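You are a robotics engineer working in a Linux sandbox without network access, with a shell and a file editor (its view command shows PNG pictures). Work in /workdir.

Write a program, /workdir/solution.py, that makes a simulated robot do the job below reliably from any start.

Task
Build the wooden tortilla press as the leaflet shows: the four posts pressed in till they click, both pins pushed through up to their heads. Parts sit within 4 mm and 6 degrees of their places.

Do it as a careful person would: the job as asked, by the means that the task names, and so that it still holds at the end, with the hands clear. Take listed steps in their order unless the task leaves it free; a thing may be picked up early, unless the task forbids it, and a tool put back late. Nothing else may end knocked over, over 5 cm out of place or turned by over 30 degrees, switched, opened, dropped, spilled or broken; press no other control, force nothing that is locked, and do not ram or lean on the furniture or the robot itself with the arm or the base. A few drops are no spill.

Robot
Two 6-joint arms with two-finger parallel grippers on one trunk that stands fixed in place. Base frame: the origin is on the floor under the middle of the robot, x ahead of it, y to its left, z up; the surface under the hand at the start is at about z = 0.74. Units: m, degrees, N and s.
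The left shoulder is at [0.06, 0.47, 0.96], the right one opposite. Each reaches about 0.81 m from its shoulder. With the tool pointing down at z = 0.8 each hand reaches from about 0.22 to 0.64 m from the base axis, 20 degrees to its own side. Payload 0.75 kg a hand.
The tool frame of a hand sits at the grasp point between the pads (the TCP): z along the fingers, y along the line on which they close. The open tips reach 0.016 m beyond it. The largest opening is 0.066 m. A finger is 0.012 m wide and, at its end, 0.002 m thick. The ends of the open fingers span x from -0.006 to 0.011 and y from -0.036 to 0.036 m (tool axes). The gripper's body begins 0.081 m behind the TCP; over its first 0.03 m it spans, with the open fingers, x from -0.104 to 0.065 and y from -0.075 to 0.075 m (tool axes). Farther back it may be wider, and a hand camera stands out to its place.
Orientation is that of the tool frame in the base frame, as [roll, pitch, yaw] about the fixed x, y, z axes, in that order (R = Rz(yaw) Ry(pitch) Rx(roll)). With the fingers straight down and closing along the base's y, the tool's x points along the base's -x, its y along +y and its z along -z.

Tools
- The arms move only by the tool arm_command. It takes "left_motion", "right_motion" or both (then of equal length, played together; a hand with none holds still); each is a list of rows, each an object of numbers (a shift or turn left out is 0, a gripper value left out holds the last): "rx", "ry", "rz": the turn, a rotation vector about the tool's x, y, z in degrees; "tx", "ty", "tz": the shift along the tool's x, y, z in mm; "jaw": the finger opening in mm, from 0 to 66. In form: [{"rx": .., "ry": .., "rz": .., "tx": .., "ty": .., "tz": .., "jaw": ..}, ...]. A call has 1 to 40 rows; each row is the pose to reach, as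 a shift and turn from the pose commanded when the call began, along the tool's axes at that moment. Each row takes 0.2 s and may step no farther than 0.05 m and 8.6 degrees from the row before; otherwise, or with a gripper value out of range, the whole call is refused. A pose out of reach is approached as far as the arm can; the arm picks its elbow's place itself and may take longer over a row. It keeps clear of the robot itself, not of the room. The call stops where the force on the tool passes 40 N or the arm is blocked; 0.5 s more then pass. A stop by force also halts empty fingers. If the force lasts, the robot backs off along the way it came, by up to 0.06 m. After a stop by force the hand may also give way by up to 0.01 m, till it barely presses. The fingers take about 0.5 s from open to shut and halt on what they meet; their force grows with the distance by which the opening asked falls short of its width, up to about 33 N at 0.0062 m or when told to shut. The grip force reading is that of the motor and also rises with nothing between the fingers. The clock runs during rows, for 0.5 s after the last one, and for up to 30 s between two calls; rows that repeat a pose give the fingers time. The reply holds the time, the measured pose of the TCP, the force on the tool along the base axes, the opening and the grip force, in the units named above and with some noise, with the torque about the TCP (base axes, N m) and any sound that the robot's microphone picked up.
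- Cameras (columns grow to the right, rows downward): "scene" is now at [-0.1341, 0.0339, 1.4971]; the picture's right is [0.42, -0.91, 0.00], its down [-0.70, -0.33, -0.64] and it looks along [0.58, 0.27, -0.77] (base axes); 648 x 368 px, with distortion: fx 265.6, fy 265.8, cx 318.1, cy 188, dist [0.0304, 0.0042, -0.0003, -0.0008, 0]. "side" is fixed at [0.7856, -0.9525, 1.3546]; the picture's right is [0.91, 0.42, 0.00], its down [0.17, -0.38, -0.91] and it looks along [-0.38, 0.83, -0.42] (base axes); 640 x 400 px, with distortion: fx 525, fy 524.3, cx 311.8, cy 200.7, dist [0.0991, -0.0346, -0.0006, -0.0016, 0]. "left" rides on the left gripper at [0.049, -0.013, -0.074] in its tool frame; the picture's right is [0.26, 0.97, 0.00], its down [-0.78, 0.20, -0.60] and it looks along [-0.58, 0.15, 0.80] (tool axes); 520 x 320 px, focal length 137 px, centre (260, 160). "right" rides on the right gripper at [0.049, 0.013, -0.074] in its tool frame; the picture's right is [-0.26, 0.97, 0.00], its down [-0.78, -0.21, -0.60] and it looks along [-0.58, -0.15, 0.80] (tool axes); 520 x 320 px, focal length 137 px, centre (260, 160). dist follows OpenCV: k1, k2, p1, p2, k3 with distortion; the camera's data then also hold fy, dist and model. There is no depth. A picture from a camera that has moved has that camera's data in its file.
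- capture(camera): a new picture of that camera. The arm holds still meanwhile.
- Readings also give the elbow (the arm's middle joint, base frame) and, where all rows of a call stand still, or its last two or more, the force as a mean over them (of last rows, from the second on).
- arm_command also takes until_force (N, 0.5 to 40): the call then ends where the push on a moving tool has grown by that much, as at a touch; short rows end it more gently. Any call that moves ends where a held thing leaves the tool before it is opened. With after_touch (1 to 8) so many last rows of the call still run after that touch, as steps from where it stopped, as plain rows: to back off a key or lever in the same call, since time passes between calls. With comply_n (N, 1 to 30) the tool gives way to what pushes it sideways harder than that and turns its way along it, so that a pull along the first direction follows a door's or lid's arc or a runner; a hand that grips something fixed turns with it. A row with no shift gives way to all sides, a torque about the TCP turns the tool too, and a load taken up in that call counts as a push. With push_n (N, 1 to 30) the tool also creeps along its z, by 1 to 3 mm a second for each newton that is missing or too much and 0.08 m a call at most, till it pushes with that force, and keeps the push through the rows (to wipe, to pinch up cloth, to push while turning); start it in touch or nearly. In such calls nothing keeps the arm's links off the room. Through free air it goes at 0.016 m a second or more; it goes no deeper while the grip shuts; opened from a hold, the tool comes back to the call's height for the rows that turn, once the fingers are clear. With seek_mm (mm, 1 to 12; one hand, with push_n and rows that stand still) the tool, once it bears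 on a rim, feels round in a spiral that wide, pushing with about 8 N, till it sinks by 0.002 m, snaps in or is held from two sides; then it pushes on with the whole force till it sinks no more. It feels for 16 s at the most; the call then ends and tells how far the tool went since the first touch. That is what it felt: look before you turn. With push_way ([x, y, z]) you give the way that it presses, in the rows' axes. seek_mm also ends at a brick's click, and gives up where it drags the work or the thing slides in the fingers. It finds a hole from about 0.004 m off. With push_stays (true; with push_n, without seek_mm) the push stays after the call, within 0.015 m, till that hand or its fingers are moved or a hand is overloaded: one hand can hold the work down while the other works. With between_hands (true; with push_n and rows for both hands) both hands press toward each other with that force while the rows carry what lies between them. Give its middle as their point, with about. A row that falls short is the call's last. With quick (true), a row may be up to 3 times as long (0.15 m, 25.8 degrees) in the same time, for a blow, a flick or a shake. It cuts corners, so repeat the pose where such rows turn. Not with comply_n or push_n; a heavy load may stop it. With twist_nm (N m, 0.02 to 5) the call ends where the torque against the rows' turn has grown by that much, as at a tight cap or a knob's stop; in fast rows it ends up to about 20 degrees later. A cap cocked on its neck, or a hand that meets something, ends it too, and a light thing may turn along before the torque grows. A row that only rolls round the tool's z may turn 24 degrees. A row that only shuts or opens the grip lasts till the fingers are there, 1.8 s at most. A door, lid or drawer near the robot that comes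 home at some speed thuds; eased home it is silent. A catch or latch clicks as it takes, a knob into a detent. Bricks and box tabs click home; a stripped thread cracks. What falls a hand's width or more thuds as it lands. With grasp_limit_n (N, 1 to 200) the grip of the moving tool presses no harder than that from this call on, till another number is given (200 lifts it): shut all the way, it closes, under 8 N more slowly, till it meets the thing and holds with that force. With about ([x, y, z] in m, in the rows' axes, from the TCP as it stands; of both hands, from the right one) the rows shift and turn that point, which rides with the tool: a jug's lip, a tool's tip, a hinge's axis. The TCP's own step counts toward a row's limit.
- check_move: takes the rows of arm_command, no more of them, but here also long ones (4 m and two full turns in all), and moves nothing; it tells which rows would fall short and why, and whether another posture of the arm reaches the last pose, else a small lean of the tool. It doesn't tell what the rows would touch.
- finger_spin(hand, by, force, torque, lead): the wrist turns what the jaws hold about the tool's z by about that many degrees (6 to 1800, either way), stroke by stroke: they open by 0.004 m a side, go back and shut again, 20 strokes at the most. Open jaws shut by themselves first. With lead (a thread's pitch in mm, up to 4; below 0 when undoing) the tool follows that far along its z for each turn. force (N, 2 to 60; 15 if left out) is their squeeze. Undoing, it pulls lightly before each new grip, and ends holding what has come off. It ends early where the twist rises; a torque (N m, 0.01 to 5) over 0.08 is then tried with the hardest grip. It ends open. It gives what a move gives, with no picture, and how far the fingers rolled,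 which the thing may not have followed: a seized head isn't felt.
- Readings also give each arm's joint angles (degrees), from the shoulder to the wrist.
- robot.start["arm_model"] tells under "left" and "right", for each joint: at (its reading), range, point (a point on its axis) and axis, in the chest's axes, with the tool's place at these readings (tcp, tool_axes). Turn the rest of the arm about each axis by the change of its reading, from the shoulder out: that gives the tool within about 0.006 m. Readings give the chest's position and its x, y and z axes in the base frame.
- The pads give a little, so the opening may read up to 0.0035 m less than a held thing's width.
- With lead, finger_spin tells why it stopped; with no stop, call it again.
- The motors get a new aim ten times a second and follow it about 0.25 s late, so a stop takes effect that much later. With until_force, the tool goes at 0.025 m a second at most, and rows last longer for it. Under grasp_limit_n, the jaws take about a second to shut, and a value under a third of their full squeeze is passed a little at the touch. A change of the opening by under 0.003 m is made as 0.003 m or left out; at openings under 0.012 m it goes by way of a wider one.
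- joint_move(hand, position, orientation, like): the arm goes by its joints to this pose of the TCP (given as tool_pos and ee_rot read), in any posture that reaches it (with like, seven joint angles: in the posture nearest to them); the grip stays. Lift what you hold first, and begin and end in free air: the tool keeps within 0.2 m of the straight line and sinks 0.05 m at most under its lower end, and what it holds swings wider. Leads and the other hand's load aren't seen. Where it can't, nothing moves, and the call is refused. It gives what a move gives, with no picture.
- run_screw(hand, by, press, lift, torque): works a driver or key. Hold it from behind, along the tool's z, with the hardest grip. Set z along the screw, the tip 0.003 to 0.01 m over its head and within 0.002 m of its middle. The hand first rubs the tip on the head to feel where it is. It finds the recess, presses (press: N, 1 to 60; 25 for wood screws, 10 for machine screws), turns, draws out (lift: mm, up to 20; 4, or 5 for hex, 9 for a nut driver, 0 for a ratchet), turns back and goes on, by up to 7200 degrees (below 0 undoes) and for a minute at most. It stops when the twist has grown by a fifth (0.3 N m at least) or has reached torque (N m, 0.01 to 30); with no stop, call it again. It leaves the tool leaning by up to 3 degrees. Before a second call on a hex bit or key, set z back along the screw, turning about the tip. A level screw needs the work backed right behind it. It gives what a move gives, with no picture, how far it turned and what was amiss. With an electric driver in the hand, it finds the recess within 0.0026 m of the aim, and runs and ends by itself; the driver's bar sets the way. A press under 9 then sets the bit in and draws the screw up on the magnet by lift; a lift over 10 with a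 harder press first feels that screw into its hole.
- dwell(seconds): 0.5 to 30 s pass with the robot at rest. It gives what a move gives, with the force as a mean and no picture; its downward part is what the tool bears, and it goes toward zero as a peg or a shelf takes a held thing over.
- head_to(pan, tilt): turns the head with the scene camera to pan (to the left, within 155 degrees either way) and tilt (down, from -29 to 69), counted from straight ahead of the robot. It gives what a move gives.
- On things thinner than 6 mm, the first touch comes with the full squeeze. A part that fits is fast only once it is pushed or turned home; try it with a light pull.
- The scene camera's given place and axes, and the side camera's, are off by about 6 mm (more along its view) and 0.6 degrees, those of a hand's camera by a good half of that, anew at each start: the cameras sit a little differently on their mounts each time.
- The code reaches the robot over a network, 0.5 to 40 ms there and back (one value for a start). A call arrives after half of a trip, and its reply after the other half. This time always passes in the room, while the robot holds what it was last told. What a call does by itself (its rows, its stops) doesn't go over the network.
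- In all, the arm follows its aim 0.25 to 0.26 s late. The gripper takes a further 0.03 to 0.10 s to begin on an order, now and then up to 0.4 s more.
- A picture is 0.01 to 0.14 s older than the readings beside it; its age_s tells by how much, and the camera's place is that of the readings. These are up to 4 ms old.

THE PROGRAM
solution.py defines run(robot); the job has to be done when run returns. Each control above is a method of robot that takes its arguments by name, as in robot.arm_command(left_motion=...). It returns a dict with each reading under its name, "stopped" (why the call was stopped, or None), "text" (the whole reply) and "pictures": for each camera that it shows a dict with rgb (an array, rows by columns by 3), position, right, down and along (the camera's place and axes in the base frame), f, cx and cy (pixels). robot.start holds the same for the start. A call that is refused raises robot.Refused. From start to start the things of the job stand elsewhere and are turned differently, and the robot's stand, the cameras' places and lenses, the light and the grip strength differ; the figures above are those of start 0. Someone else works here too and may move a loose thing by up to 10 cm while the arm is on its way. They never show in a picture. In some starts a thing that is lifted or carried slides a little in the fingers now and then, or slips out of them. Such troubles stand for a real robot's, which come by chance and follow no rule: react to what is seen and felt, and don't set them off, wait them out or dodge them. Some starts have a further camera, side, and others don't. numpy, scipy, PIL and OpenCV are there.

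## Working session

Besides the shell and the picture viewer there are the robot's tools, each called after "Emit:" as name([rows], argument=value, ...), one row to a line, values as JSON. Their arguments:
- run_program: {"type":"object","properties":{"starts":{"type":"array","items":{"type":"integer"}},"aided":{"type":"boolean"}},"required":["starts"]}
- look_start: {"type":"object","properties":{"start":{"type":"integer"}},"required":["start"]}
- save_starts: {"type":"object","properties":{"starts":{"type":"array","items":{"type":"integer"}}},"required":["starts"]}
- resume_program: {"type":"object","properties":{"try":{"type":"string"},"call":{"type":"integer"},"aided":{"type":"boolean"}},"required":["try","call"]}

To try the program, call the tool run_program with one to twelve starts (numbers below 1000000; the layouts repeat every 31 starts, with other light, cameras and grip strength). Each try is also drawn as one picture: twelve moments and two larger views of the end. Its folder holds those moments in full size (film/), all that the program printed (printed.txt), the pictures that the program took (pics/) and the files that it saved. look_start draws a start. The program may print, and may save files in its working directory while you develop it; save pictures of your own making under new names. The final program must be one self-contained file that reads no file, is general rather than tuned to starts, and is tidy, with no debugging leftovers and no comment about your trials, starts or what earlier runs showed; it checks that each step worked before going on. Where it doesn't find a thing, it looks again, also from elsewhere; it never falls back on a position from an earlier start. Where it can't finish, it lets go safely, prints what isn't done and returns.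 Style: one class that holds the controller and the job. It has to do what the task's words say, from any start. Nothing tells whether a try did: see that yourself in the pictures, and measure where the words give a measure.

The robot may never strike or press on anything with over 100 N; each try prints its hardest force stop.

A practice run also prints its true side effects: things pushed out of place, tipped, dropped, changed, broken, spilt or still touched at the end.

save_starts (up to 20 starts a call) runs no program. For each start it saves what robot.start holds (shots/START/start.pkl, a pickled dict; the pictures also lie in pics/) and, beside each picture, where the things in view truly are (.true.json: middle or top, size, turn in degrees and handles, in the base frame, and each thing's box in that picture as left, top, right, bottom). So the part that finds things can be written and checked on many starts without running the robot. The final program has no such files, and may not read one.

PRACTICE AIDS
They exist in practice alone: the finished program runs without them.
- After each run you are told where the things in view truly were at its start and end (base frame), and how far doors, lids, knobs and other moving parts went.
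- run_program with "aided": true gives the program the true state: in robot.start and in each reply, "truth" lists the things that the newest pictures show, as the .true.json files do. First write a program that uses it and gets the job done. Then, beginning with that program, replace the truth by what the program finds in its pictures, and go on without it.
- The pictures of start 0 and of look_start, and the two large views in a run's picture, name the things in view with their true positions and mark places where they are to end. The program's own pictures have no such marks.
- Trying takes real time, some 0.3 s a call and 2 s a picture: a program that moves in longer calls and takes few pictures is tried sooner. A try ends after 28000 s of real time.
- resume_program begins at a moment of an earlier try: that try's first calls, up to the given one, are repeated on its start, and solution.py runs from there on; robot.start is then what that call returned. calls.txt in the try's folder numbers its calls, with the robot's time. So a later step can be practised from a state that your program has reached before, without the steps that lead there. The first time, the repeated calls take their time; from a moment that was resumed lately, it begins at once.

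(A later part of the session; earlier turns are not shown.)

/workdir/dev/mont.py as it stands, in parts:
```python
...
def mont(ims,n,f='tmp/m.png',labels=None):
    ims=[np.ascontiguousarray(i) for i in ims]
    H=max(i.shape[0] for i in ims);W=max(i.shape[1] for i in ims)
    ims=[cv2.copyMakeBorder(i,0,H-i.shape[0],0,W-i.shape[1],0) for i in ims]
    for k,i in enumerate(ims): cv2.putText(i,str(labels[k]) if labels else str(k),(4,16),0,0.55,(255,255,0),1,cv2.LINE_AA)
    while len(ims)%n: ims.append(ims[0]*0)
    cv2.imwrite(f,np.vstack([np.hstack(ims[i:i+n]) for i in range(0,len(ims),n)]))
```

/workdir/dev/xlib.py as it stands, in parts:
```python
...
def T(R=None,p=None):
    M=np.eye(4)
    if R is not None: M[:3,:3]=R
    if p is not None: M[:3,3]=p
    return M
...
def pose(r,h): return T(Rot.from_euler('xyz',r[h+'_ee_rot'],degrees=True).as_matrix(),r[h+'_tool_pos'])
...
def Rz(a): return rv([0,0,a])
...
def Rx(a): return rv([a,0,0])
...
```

View /workdir/tmp/m.png

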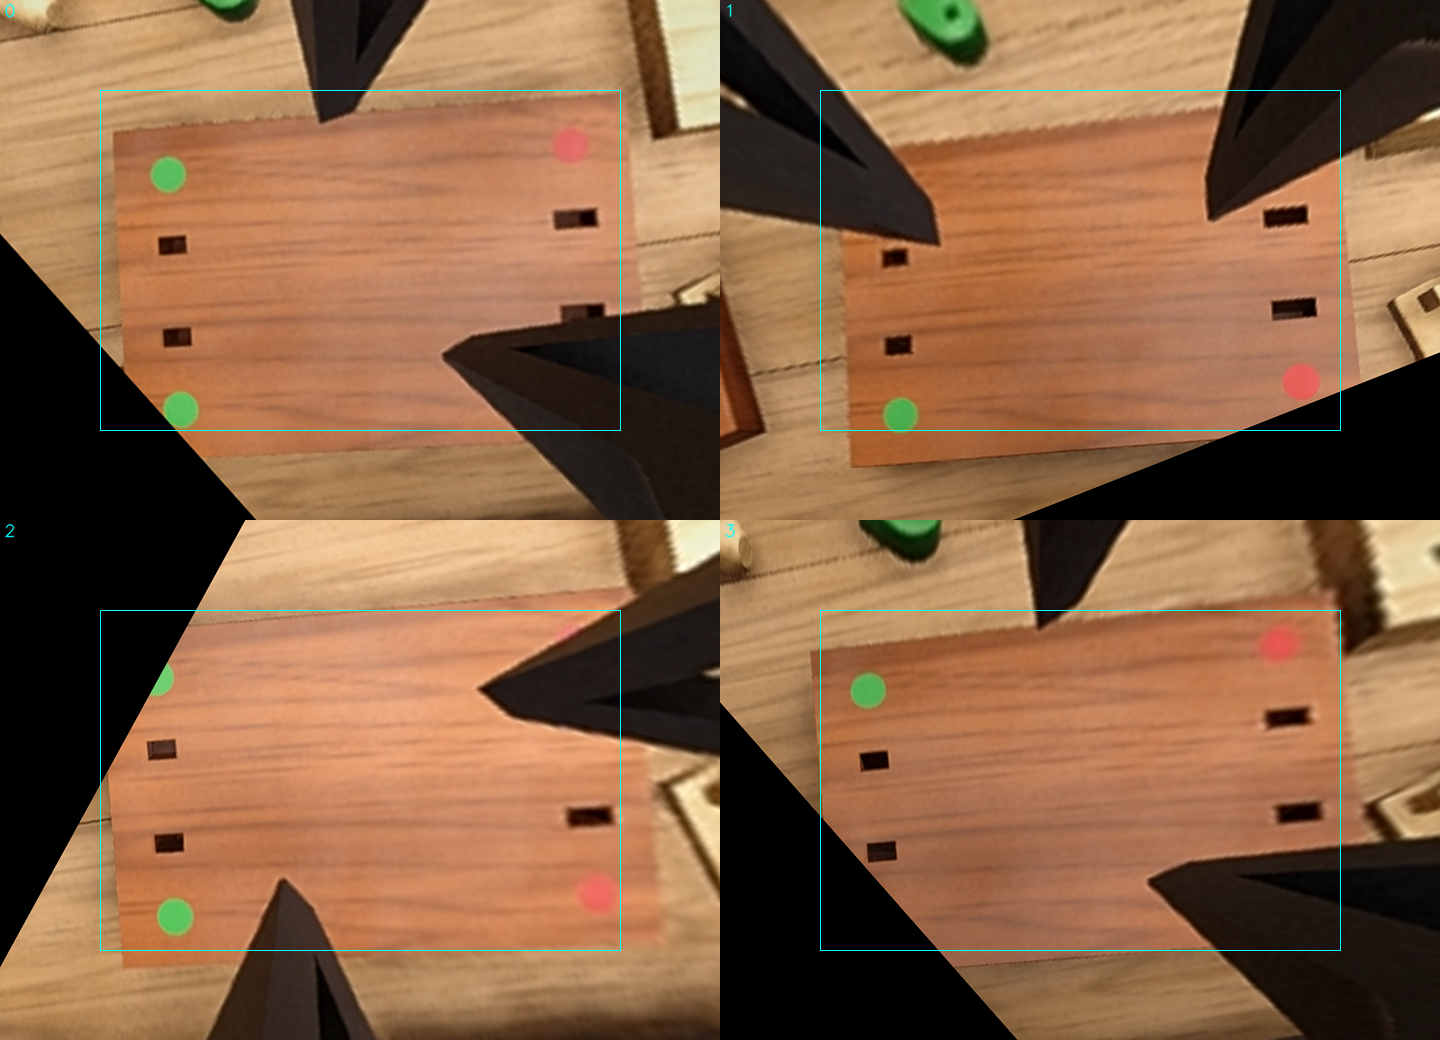

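```bash
cd /workdir; cat > dev/vis1.py <<'E'
import numpy as np, cv2
from scipy.spatial import ConvexHull
from scipy.spatial.transform import Rotation as Rot
from scipy.optimize import least_squares
from types import SimpleNamespace as NS
COL=dict(table=(200,160,112),brown=(185,112,72),green=(70,170,70),red=(235,65,65),yellow=(250,215,60),pine=(245,215,155),beech=(222,185,120),
         hole=(45,25,18),black=(45,42,45),steel=(215,215,215),finger=(30,28,28),gdot=(90,200,90),rdot=(240,90,90),pinehole=(110,75,40))
def box(x0,x1,y0,y1,z0,z1): return [(x,y,z) for x in(x0,x1) for y in(y0,y1) for z in(z0,z1)]
def arc(cx,cz,r,a0=0,a1=360,n=16):
    a=np.radians(np.linspace(a0,a1,n+1));return list(zip(cx+r*np.cos(a),cz+r*np.sin(a)))
def along_y(prof,y0,y1): return [(x,y,z) for x,z in prof for y in(y0,y1)]
def disc(x,y,r,z): return [(a,b,c) for a,b in arc(x,y,r) for c in(z-1,z+.03)]
def solid(pts,mat,step=0.002):
    pts=np.unique(np.round(np.array(pts,float)/1000,7),axis=0); H=ConvexHull(pts)
    pl,idx=np.unique(np.round(H.equations,4),axis=0,return_inverse=True)
    pl=H.equations[[np.flatnonzero(idx==i)[0] for i in range(len(pl))]]
    rows=[]
    for i,s in enumerate(H.simplices):
        for k,j in enumerate(H.neighbors[i]):
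            n1,n2=H.equations[i,:3],H.equations[j,:3]
            a,b=pts[np.delete(s,k)];L=np.linalg.norm(b-a)
            if j>i and n1@n2<0.9995 and L>0.0012:
                n=max(1,int(round(L/step)))
                rows+=[np.r_[a+(b-a)*f,(b-a)/L,n1,n2,L/n] for f in (np.arange(n)+.5)/n]
    return NS(pts=pts,planes=pl,mat=mat,edges=np.array(rows))
def model(*parts):
    S=[solid(*p) for p in parts];K=max(len(s.planes) for s in S)
    pts=np.vstack([s.pts for s in S]);c=(pts.min(0)+pts.max(0))/2
    return NS(solids=S,planes=np.array([s.planes[np.arange(K)%len(s.planes)] for s in S]),colour=np.array([COL[s.mat] for s in S],float),
      edges=np.vstack([s.edges for s in S]),owner=np.concatenate([[i]*len(s.edges) for i,s in enumerate(S)]),pts=pts,mid=c,rad=np.linalg.norm(pts-c,axis=1).max())
def tf(M,P): return P@M[:3,:3].T+M[:3,3]
def inv(M):
    O=np.eye(4);O[:3,:3]=M[:3,:3].T;O[:3,3]=-M[:3,:3].T@M[:3,3];return O
def twist(v):
    M=np.eye(4);M[:3,:3]=cv2.Rodrigues(np.array(v[3:],float))[0];M[:3,3]=v[:3];return M
def untwist(M): return np.r_[M[:3,3],Rot.from_matrix(M[:3,:3]).as_rotvec()]
def campose(p):
    M=np.eye(4);R=np.c_[p['right'],p['down'],p['along']];M[:3,:3]=Rot.from_matrix(R).as_matrix();M[:3,3]=p['position'];return M
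def proj(p,Pc):
    x=Pc[...,0]/Pc[...,2];y=Pc[...,1]/Pc[...,2]
    if 'dist' in p:
        k1,k2,p1,p2,k3=p['dist'];r=x*x+y*y;g=1+r*(k1+r*(k2+r*k3))
        x,y=x*g+2*p1*x*y+p2*(r+2*x*x),y*g+p1*(r+2*y*y)+2*p2*x*y
    return np.stack([p['f']*x+p['cx']-.5,p.get('fy',p['f'])*y+p['cy']-.5],-1)
def cast(scene,o,D):
    """scene: list of (model,pose); rays from o along unit D -> depth, thing, solid, normal, colour"""
    N=len(D);depth=np.where(D[:,2]<-1e-3,(0.74-o[2])/np.minimum(D[:,2],-1e-3),9.)+0.004
    who=np.full(N,-1);sol=np.zeros(N,int);nor=np.tile([0,0,1.],(N,1));col=np.tile(np.array(COL['table'],float),(N,1))
    for k,(m,M) in enumerate(scene):
        ol=(o-M[:3,3])@M[:3,:3];Dl=D@M[:3,:3];c=m.mid-ol
        i=np.flatnonzero(c@c-(Dl@c)**2<m.rad**2)
        if not len(i): continue
        den=np.einsum('nc,skc->nsk',Dl[i],m.planes[...,:3]);den[np.abs(den)<1e-9]=1e-9
        t=-(m.planes[...,:3]@ol+m.planes[...,3])/den
        tin=np.where(den<0,t,-9);face=tin.argmax(2);tin=tin.max(2)
        tin[(tin>np.where(den>0,t,9).min(2))|(tin<0)]=99
        s=tin.argmin(1);r=np.arange(len(i));ok=tin[r,s]<depth[i];i,s,r=i[ok],s[ok],r[ok]
        depth[i]=tin[r,s];who[i]=k;sol[i]=s;nor[i]=m.planes[s,face[r,s],:3]@M[:3,:3].T;col[i]=m.colour[s]
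    return depth,who,sol,nor,col
def outline(p,C,scene,k,gap=2.0):
    m,M=scene[k];E=m.edges;o=C[:3,3];ol=(o-M[:3,3])@M[:3,:3];V=E[:,:3]-ol
    f1=(V*E[:,6:9]).sum(1)<0;f2=(V*E[:,9:12]).sum(1)<0
    i=np.flatnonzero((f1!=f2)|(f1&f2&((E[:,6:9]*E[:,9:12]).sum(1)<0.6)))
    A=inv(C)@M;Pc=tf(A,E[i,:3]);i,Pc=i[Pc[:,2]>0.01],Pc[Pc[:,2]>0.01]
    uv=proj(p,Pc);tg=proj(p,Pc+E[i,3:6]@A[:3,:3].T*E[i,12:])-uv;L=np.linalg.norm(tg,axis=1)+1e-9
    h,w=p['rgb'].shape[:2]
    keep=(uv>3).all(1)&(uv<[w-4,h-4]).all(1)&(np.diff(np.floor(np.cumsum(np.minimum(L,gap))/gap),prepend=0)>0)
    i,Pc,uv,tg=i[keep],Pc[keep],uv[keep],tg[keep]/L[keep,None];n=np.c_[-tg[:,1],tg[:,0]]
    dist=np.linalg.norm(Pc,axis=1);sides=[]
    for sg in(-1,1):
        D=(Pc/Pc[:,2:]+np.c_[n,0*dist]*sg*0.8/p['f'])@C[:3,:3].T;sides.append(cast(scene,o,D/np.linalg.norm(D,axis=1)[:,None]))
    a,b=sides;tol=0.002+dist*3/p['f']
    own=[(s[1]==k)&(s[2]==m.owner[i])&(np.abs(s[0]-dist)<2*tol) for s in sides]
    ca,cb=[s[4]*(0.55+0.45*np.clip(s[3][:,2:],0,1)) for s in sides]
    good=(own[0]|own[1])&(np.minimum(a[0],b[0])>dist-2*tol)&((np.abs(a[4]-b[4]).sum(1)>0)|((a[3]*b[3]).sum(1)<0.7))
    for s,ow in zip(sides,own): good&=ow|(s[0]>dist-tol*.6)
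    return NS(P=E[i[good],:3],uv=uv[good],n=n[good],ca=ca[good],cb=cb[good],i=i[good],same=(np.abs(a[4]-b[4]).sum(1)==0)[good],sol=m.owner[i[good]])
def feat(c):
    L=c.sum(-1)/3+25
    return np.stack([0.35*np.log(L),(c[...,0]-c[...,1])/L,(c[...,1]-c[...,2])/L],-1)
def profiles(p,e,R):
    s=np.arange(-R-1,R+1.01,0.5);tg=np.c_[e.n[:,1],-e.n[:,0]];img=p.setdefault('flt',p['rgb'].astype(np.float32))
    out=0
    for d in(-1,0,1):
        q=(e.uv[:,None]+e.n[:,None]*s[None,:,None]+tg[:,None]*d).astype(np.float32)
        out=out+cv2.remap(img,q[...,0],q[...,1],cv2.INTER_LINEAR,borderMode=cv2.BORDER_REPLICATE)/3
    return s[2:-2],out
def response(p,e,R):
    s,c=profiles(p,e,R);F=feat(c);g=F[:,4:]-F[:,:-4];d=feat(e.cb)-feat(e.ca);u=d/(np.linalg.norm(d,axis=1)[:,None]+1e-6)
    al=np.einsum('nsc,nc->ns',g,u);mag=np.linalg.norm(g,axis=2)
    r=np.where((np.linalg.norm(d,axis=1)<0.08)[:,None],mag*0.7,np.maximum(al,0)**2/(mag+1e-3))
    return s,r,c
def match(p,e,R):
    s,r,c=response(p,e,R);N=np.arange(len(r))
    pk=(r>=np.roll(r,1,1))&(r>np.roll(r,-1,1));pk[:,[0,-1]]=False
    j=(np.sqrt(r)*pk*np.exp(-0.5*(s/R)**2)).argmax(1);st=r[N,j]*pk[N,j]
    d=c[N,j+4]-c[N,j];g=np.einsum('nsc,nc->ns',c[:,3:-1]-c[:,1:-3],d)
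    k=np.clip(j[:,None]+np.arange(-3,4),0,len(s)-1);w=np.maximum(g[N[:,None],k],0);w=np.maximum(w-0.3*w.max(1)[:,None],0)+1e-9
    return (w*s[k]).sum(1)/w.sum(1),st
def draw(p,es,f=4,crop=None,offs=None):
    im=cv2.resize(p['rgb'][...,::-1],None,fx=f,fy=f,interpolation=cv2.INTER_CUBIC)
    for e in es:
        for u in e.uv: cv2.circle(im,tuple(np.round(((u+.5)*f-.5)*8).astype(int)),6,(255,255,0),-1,cv2.LINE_AA,3)
    if crop is not None: im=im[max(0,int(crop[1]*f)):int(crop[3]*f),max(0,int(crop[0]*f)):int(crop[2]*f)]
    return im
E
cat > dev/models.py <<'E'
from dev.vis1 import *
def post(h,tw,mat):
    return model((along_y(arc(0,h,15,0,180,8)+[(-15,0),(15,0)],-7.5,7.5),mat),
      (box(-tw,tw,-4,4,-16,0.5),'pine'),(along_y(arc(0,h,4.3,0,360,12),-7.53,7.53),'hole'))
def finger(sg):
    return model(([(x,sg*y,z) for x,y,z in [(-7,-1,17),(7,-1,17),(-7,3,17),(7,3,17),(-30,-1,-81),(30,-1,-81),(-30,45,-81),(30,45,-81),(-12,35,-35),(12,35,-35)]],'finger'))
MOD={
'press base':model((box(-130,130,-85,85,-22,0),'brown'),
  *[(box(x-w,x+w,y-4.5,y+4.5,-1,.03),'hole') for x,w in((-102,7),(102,11)) for y in(-23.5,23.5)],
  *[(disc(x,y,9,0),c) for x,c in((-102,'gdot'),(102,'rdot')) for y in(-60,60)]),
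'top plate':model((box(-85,85,-85,85,0,16),'brown'),(along_y(arc(-102,31,15,90,270,8)+[(85,16),(85,46)],-15,15),'brown'),
  (box(-15,15,-5,5,45,46.03),'hole'),(along_y(arc(-102,31,4.3,0,360,12),-15.03,15.03),'hole')),
'short post':post(31,6.5,'green'),'tall post':post(80,10.5,'red'),
'pressure block':model((box(-30,30,-15,15,0,22),'yellow'),(box(-14,14,-4,4,-12,.5),'pine')),
'press lever':model((along_y(arc(0,0,12,-90,90,8)+[(-160,12),(-160,-12)],-15,15),'beech'),
  ([(x,a,b) for x,r in((-159,10),(-220,11.5),(-230,9),(-234,4)) for a,b in arc(0,0,r)],'beech'),(along_y(arc(0,0,4.3,0,360,12),-15.03,15.03),'hole')),
'steel pin':model((along_y(arc(0,0,9.5),-16,0),'black'),(along_y(arc(0,0,3.8),-1,68)+along_y(arc(0,0,1),77,78),'steel')),
'slotted board':model((box(-110,110,-60,60,-20,0),'pine'),*[(box(x-w,x+w,y-5,y+5,-1,.03),'pinehole') for x,y,w in((-65,-28,7.5),(-5,-28,7.5),(65,-28,15),(-35,32,11.5),(35,32,11.5))]),
'pin rest':model((box(-70,70,-35,35,0,6),'beech'),*[(box(-60,60,y-4,y+4,5,20),'beech') for y in(-20,20)]),
}
FING=[finger(1),finger(-1)]
from dev.xlib import T,Rz,Rx,Ry
def truth_pose(t,flip=1):
    n=t['name'];m=MOD[n];R=Rz(t['yaw'])
    if t['tilt']==90: R=R@Rx(90*flip)
    return T(R,np.array(t['centre'])-R@m.mid)
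def mount(h):
    sg=1 if h=='left' else -1
    return None
def fingers(G,w): return [(FING[0],G@T(p=[0,w/2,0])),(FING[1],G@T(p=[0,-w/2,0]))]
E
cat > tmp/a.py <<'E'
import pickle,sys,json; sys.path.insert(0,'.')
from dev.models import *; from dev.xlib import pose; from dev.mont import mont
L=pickle.load(open('runs/006_start3/log.pkl','rb'))
caps=[(l[1],l[3]['pictures'][l[1]],L[i-1][3]) for i,l in enumerate(L) if l[0]=='cap']
for h in('left','right'):
    X=np.array([inv(pose(r,h))@campose(p) for hh,p,r in caps if hh==h]);print(X.mean(0).round(5),X.std(0).round(4))
th=[t for t in json.load(open('shots/3/pics/000_scene.true.json'))['things'] if t['name'] in MOD]
scene=[(MOD[t['name']],truth_pose(t)) for t in th]
d=pickle.load(open('shots/3/start.pkl','rb'));ims=[]
import time
for p,fs in [(d['pictures']['side'],[]),(d['pictures']['scene'],[])]:
    t=time.time();es=[outline(p,campose(p),scene+fs,k) for k in range(len(scene))];print(time.time()-t)
    uv=np.vstack([e.uv for e in es]);ims.append(draw(p,es,4,[*uv.min(0)-10,*uv.max(0)+10]))
mont(ims,1)
E
python3 tmp/a.py
```

```text
[[ 2.5625e-01 -7.7504e-01 -5.7762e-01  4.8840e-02]
 [ 9.6661e-01  2.0501e-01  1.5375e-01 -1.2370e-02]
 [-7.5000e-04 -5.9773e-01  8.0169e-01 -7.4330e-02]
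 [ 0.0000e+00  0.0000e+00  0.0000e+00  1.0000e+00]] [[0.0006 0.0008 0.001  0.0006]
 [0.0002 0.001  0.0012 0.0004]
 [0.0016 0.0009 0.0006 0.0002]
 [0.     0.     0.     0.    ]]
[[-0.25604 -0.77543 -0.57719  0.04834]
 [ 0.96666 -0.20473 -0.15377  0.01292]
 [ 0.00108 -0.59732  0.802   -0.07411]
 [ 0.       0.       0.       1.     ]] [[0.0004 0.0009 0.0011 0.0003]
 [0.0001 0.0006 0.0008 0.0002]
 [0.0011 0.001  0.0008 0.0002]
 [0.     0.     0.     0.    ]]
0.046929359436035156
0.03203415870666504
```

View /workdir/tmp/m.png

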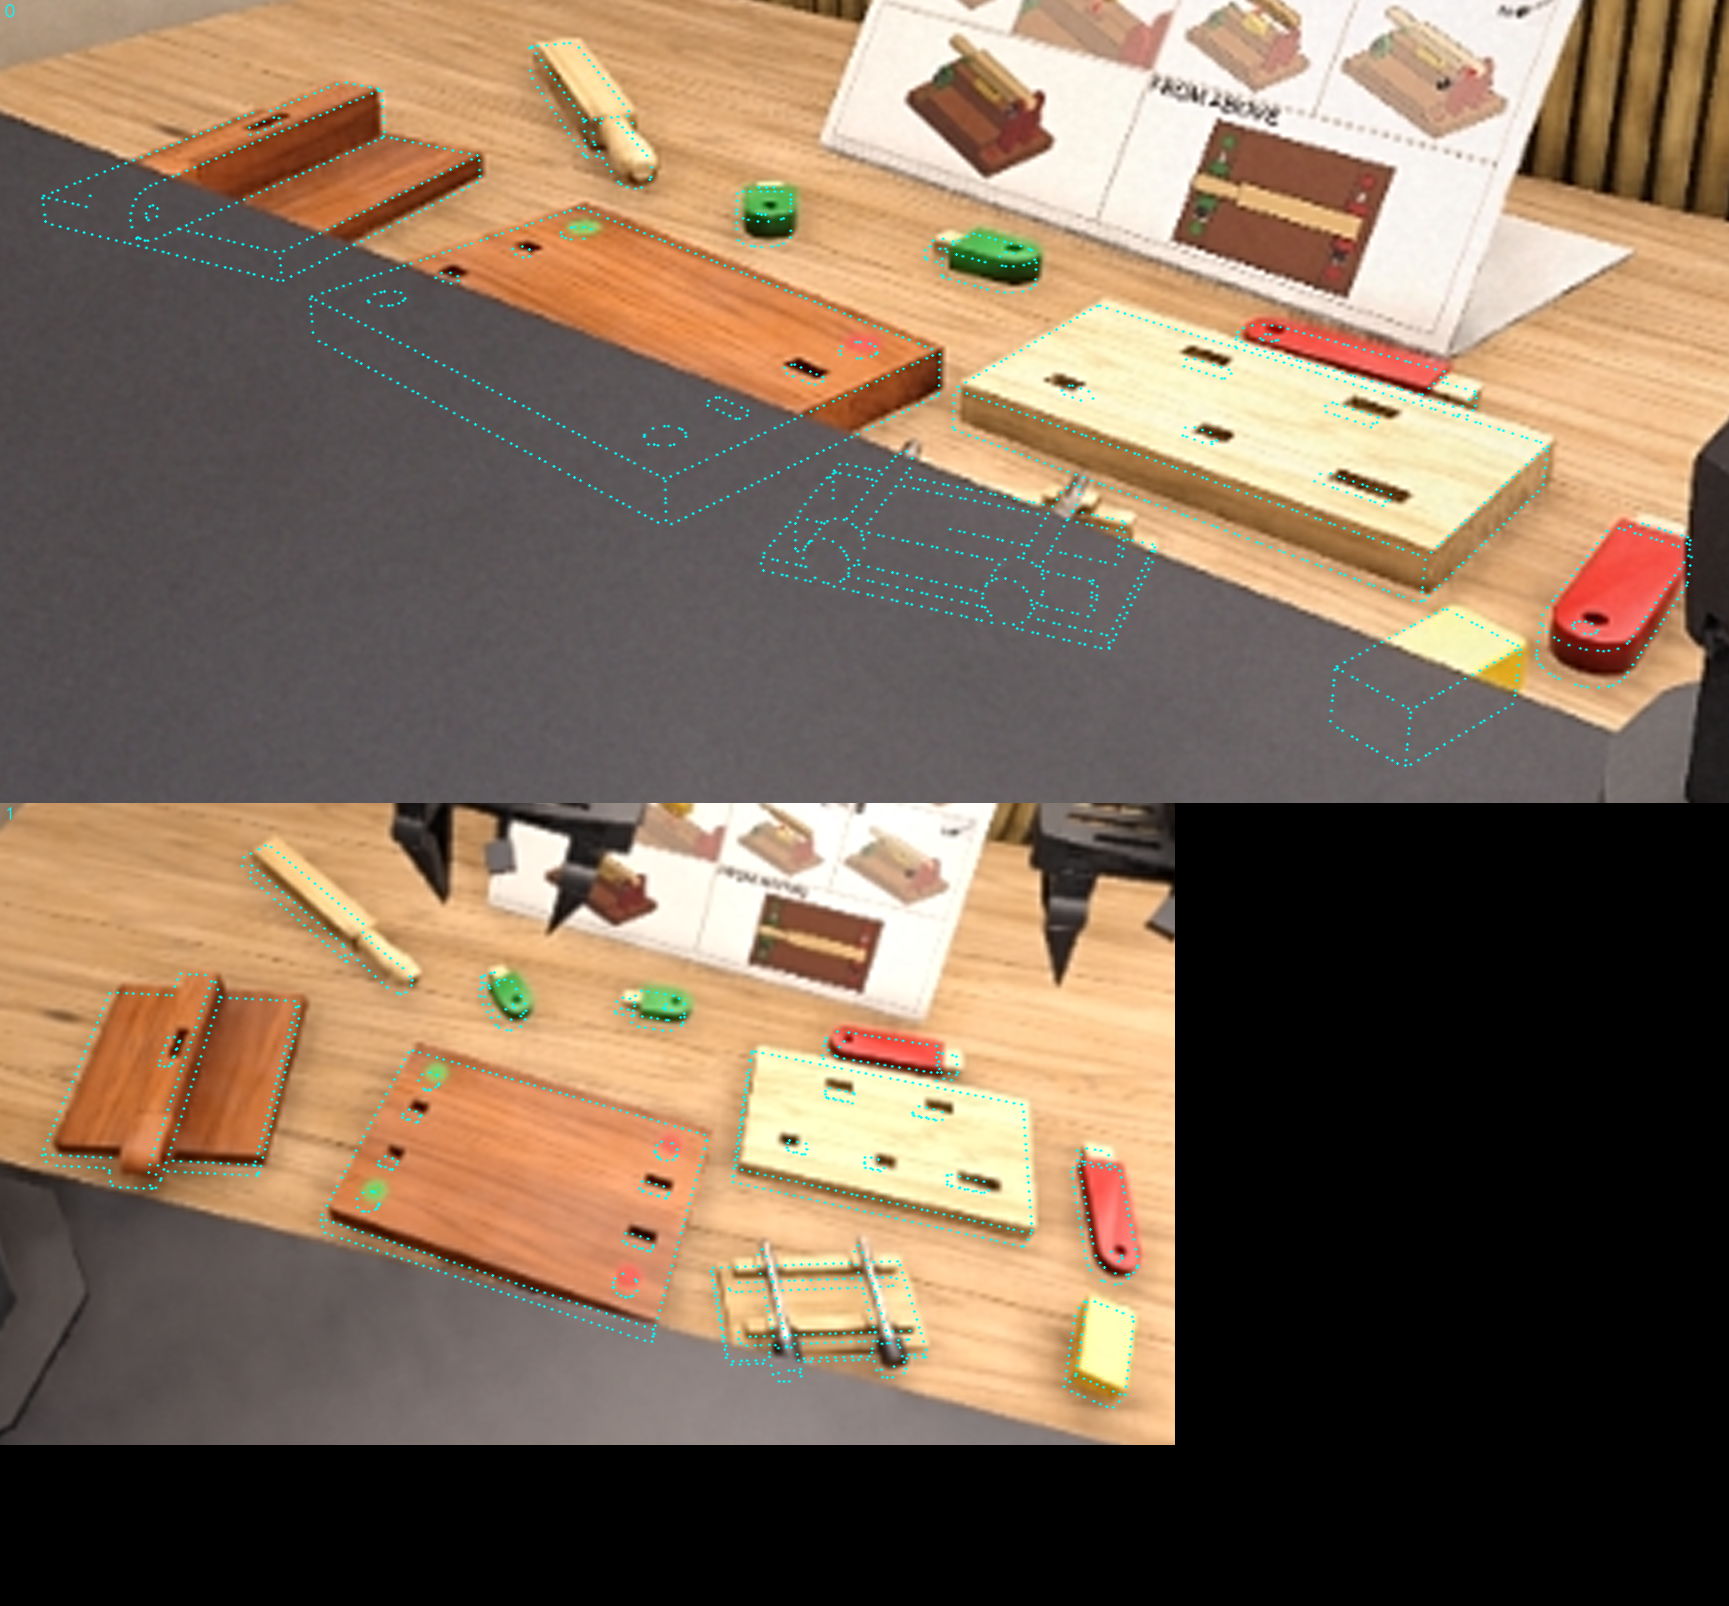

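```bash
cd /workdir; cat > dev/fit1.py <<'E'
from dev.models import *
def jac(p,Pc,n):
    """d(normal offset)/d(twist of points in camera frame)"""
    z=Pc[:,2];g=p['f']*np.c_[n[:,0]/z,n[:,1]/z,-(n[:,0]*Pc[:,0]+n[:,1]*Pc[:,1])/z**2]
    return np.c_[g,np.cross(Pc,g)]
def fitcam(p,C0,scene,ks,extra=lambda C:[],sig=(.008,.05),coarse=True,radii=(5,3,2,1.5)):
    C=C0.copy();S=np.repeat(sig,3)
    def edges(C):
        sc=scene+extra(C);es=[outline(p,C,sc,k) for k in ks]
        e=NS(**{a:np.concatenate([getattr(x,a) for x in es]) for a in('uv','n','ca','cb')})
        e.Pc=np.vstack([tf(inv(C)@scene[k][1],x.P) for k,x in zip(ks,es)]);return e,es
    if coarse:
        e,es=edges(C);R=24;s,r,_=response(p,e,R);r=np.minimum(r,0.15);J=jac(p,e.Pc,e.n)
        rng=np.random.default_rng(0);mu=np.zeros(6);cand=rng.normal(size=(4000,6))*S
        for blur,sc in((7,.5),(5,.3),(3,.15),(2,.08),(1,0)):
            rb=cv2.GaussianBlur(r,(0,1),blur)
            j=np.clip(np.round((cand@J.T+R)*2).astype(int),0,len(s)-1)
            v=rb[np.arange(len(J)),j].sum(1)-0.02*((cand/S)**2).sum(1)
            top=cand[np.argsort(-v)[:20]];cand=np.vstack([top,np.repeat(top,60,0)+rng.normal(size=(1200,6))*S*sc*rng.random((1200,1))])
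        C=C@inv(twist(top[0]))
    for R in radii:
        e,es=edges(C);d,st=match(p,e,R);J=jac(p,e.Pc,e.n);w0=np.clip(st/0.15,0,1)**2*(st>0.03);x=np.zeros(6);x0=untwist(inv(C)@C0)
        for it in range(6):
            res=d-J@x;w=w0/(1+(res/(0.25*R))**2)**2/0.5**2
            H=J.T@(J*w[:,None])+np.diag(S**-2.);x=np.linalg.solve(H,J.T@(w*d)-x0/S**2)
        C=C@inv(twist(x))
    e,es=edges(C);d,st=match(p,e,2)
    return C,es,np.mean((np.abs(d)<0.7)&(st>0.04)),np.sqrt(np.diag(np.linalg.inv(H)))
def MOUNT(h):
    s=1 if h=='left' else -1
    return T(Rot.from_matrix([[.2561*s,-.7752,-.5774],[.9666,.2049*s,.1538*s],[-.0009*s,-.5975,.8018]]).as_matrix(),[.0487,-.0128*s,-.0742])
E
cat > tmp/a.py <<'E'
import pickle,sys,json; sys.path.insert(0,'.')
from dev.fit1 import *; from dev.xlib import pose; from dev.mont import mont
np.set_printoptions(suppress=True,linewidth=200)
L=pickle.load(open('runs/006_start3/log.pkl','rb'))
caps=[(l[1],l[3]['pictures'][l[1]],L[i-1][3]) for i,l in enumerate(L) if l[0]=='cap']
th=[t for t in json.load(open('shots/3/pics/000_scene.true.json'))['things'] if t['name'] in MOD]
scene=[(MOD[t['name']],truth_pose(t)) for t in th];ims=[];out=[]
for i,(h,p,r) in enumerate(caps):
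    C0=campose(p);K=inv(MOUNT(h))
    C,es,q,sd=fitcam(p,C0,scene,range(len(scene)),lambda C:fingers(C@K,0.066))
    G0,G=C0@K,C@K
    print(i,h[0],'q%.2f'%q,((G-G0)[:3,3]*1000).round(1),np.degrees(Rot.from_matrix(G[:3,:3]@G0[:3,:3].T).as_rotvec()).round(1),'tool',np.degrees(untwist(inv(G0)@G)[3:]).round(1),r[h+'_joint angles'])
    ims.append(draw(p,es,2,[100,0,420,240]));out.append((h,p,r,C))
pickle.dump(out,open('tmp/cams6.pkl','wb'))
mont([ims[i] for i in(0,4,5,9,10,13,16,24,27)],3)
E
python3 tmp/a.py
```

```text
0 l q0.66 [4.7 0.6 0.3] [ 2.  -1.6 -3.9] tool [-3.4  1.6  2.8] [53.2, 36.5, 0.0, 74.4, 0.0, 88.4, -14.9]
1 l q0.61 [ 4.8 -1.1  1.1] [ 2.4 -2.3 -4.7] tool [-1.6 -2.5  4.9] [62.2, 18.7, 0.0, 104.5, -9.9, 55.1, 69.4]
2 l q0.59 [ 1.  -2.2 -1.7] [ 2.5 -1.  -4.9] tool [1.9 2.1 4.8] [44.7, 18.3, 0.0, 105.0, 9.6, 54.9, -99.4]
3 l q0.68 [ 2.4 -1.7 -1.7] [ 2.1 -2.  -5.2] tool [-1.4  0.8  5.7] [53.3, 8.1, 0.0, 122.7, -0.3, 35.6, -15.1]
4 l q0.81 [3.9 5.1 0.6] [ 2.   0.7 -5.2] tool [-3.1  1.9  4.3] [7.9, 13.5, 0.0, 118.4, 1.0, 67.4, -15.7]
5 l q0.49 [4.1 1.5 1.5] [ 3.8  0.2 -5.2] tool [-2.  -2.7  5.5] [18.7, -2.8, 0.0, 139.4, -11.0, 41.9, 74.5]
6 l q0.70 [ 1.4 -0.5 -1.3] [ 2.   1.2 -5.8] tool [2.2 1.7 5.6] [-3.4, -2.6, 0.0, 139.1, 13.3, 42.5, -105.5]
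7 l q0.68 [ 1.7 -0.4  0.2] [ 2.9  0.2 -5.6] tool [-1.2  1.   6.1] [7.7, -13.0, 0.0, 152.4, 1.6, 26.8, -15.8]
8 l q0.58 [1.4 1.9 1.8] [ 3.8 -0.2 -4.3] tool [-2.  -2.9  4.5] [15.6, 33.7, 0.0, 84.8, -8.1, 59.8, 64.9]
9 l q0.53 [ 2.4  1.3 -0.5] [ 2.9  0.9 -4.7] tool [1.8 2.6 4.6] [3.0, 31.5, 0.0, 84.9, 9.8, 61.9, -96.2]
10 l q0.56 [ 1.5 -1.  -1.5] [ 2.9  0.  -5.4] tool [-1.3  1.   5.9] [9.5, 24.2, 0.0, 102.9, 1.5, 39.5, -16.2]
11 l q0.51 [ 1.8  0.8 -1. ] [ 2.8 -0.4 -2.6] tool [-2.9  2.   1.6] [32.3, 66.6, 0.0, 27.3, 0.3, 107.3, -15.0]
12 l q0.56 [0.2 0.3 1.2] [ 3.6 -2.1 -4.3] tool [-1.9 -3.4  4.5] [37.9, 36.8, 0.0, 79.6, -8.6, 61.2, 64.8]
13 l q0.59 [ 0.2 -2.7 -2.4] [ 2.9 -0.2 -4.7] tool [1.8 2.5 4.6] [27.0, 37.0, 0.0, 79.4, 9.2, 61.6, -94.6]
14 l q0.48 [ 0.2 -2.1 -1.2] [ 3.  -1.7 -5. ] tool [-2.1  0.8  5.7] [32.1, 27.4, 0.0, 97.8, 0.9, 41.2, -15.8]
15 r q0.51 [ 2.1 -5.1  0.9] [-1.9  1.8 -0.7] tool [0.1 2.5 1. ] [25.8, 31.9, 0.0, 90.3, 0.4, 76.7, -15.1]
16 r q0.50 [ 1.  -0.3 -1.5] [-1.3  2.5 -0.1] tool [-2.8  0.4  0.5] [18.0, 16.7, 0.0, 115.0, 11.4, 46.5, -100.4]
17 r q0.39 [-3.9 -7.  -1.4] [-1.3 -1.6  1.4] tool [ 0.1 -2.  -1.4] [33.0, 16.3, 0.0, 115.5, -10.8, 46.1, 70.3]
18 r q0.48 [ 1.1 -2.8 -2.5] [-1.2  2.3 -0.6] tool [-0.4  2.5  0.6] [25.7, 8.1, 0.0, 130.0, 0.5, 28.1, -15.3]
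19 r q0.54 [ 4.  -5.8  2.8] [-2.3  1.5 -0.6] tool [-0.2  2.7  0.8] [40.1, 19.4, 0.0, 114.9, -0.1, 64.7, -15.1]
20 r q0.52 [ 0.3 -1.1 -0.4] [-1.5  2.3 -0.1] tool [-2.7 -0.1  0.5] [32.0, 4.3, 0.0, 136.2, 13.4, 37.5, -104.0]
21 r q0.36 [ 2.2 -9.  -2.9] [-1.2 -0.3 -0.5] tool [ 1.2 -0.6  0.3] [48.6, 4.3, 0.0, 135.8, -13.4, 38.0, 74.0]
22 r q0.57 [ 2.1 -5.   0.7] [-1.6  2.7 -0.4] tool [-1.2  2.8  0.5] [40.4, -2.3, 0.0, 147.0, -0.2, 21.2, -14.7]
23 r q0.50 [ 6.1 -7.3  1.9] [-2.2  0.  -0.7] tool [0.2 2.1 1. ] [60.7, 39.8, 0.0, 76.3, -0.4, 83.1, -14.9]
24 r q0.48 [ 2.  -3.9 -1.2] [-2.2  1.  -0.3] tool [-2.3  0.4  0.6] [55.1, 23.4, 0.0, 104.4, 9.9, 50.0, -97.4]
25 r q0.46 [ 6.  -8.6 -0.6] [-1.6  0.  -0.9] tool [1.7 0.2 0.7] [66.9, 23.2, 0.0, 104.7, -10.9, 49.9, 67.8]
26 r q0.50 [ 5.3 -5.3 -2.1] [-1.8  1.2 -0.5] tool [-0.6  2.1  0.5] [61.3, 15.8, 0.0, 118.8, -1.0, 31.5, -13.9]
27 r q0.50 [ 2.1 -5.9  1.7] [-2.4  0.4 -0.9] tool [0.6 2.1 1.4] [42.6, 54.4, 0.0, 47.1, -0.1, 97.6, -15.2]
28 r q0.59 [ 0.8 -2.8 -1.5] [-1.8  1.4 -0.5] tool [-2.2  0.6  0.7] [36.9, 32.8, 0.0, 86.0, 9.2, 59.0, -95.5]
29 r q0.48 [ 2.5 -5.6 -1. ] [-2.4  0.5 -1.2] tool [ 2.6 -0.   0.8] [48.1, 32.5, 0.0, 86.5, -9.2, 58.8, 65.3]
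30 r q0.48 [ 2.6 -4.7 -3.2] [-1.5  1.4 -0.5] tool [-0.2  2.   0.5] [42.7, 23.9, 0.0, 103.4, 0.2, 38.9, -15.2]
```

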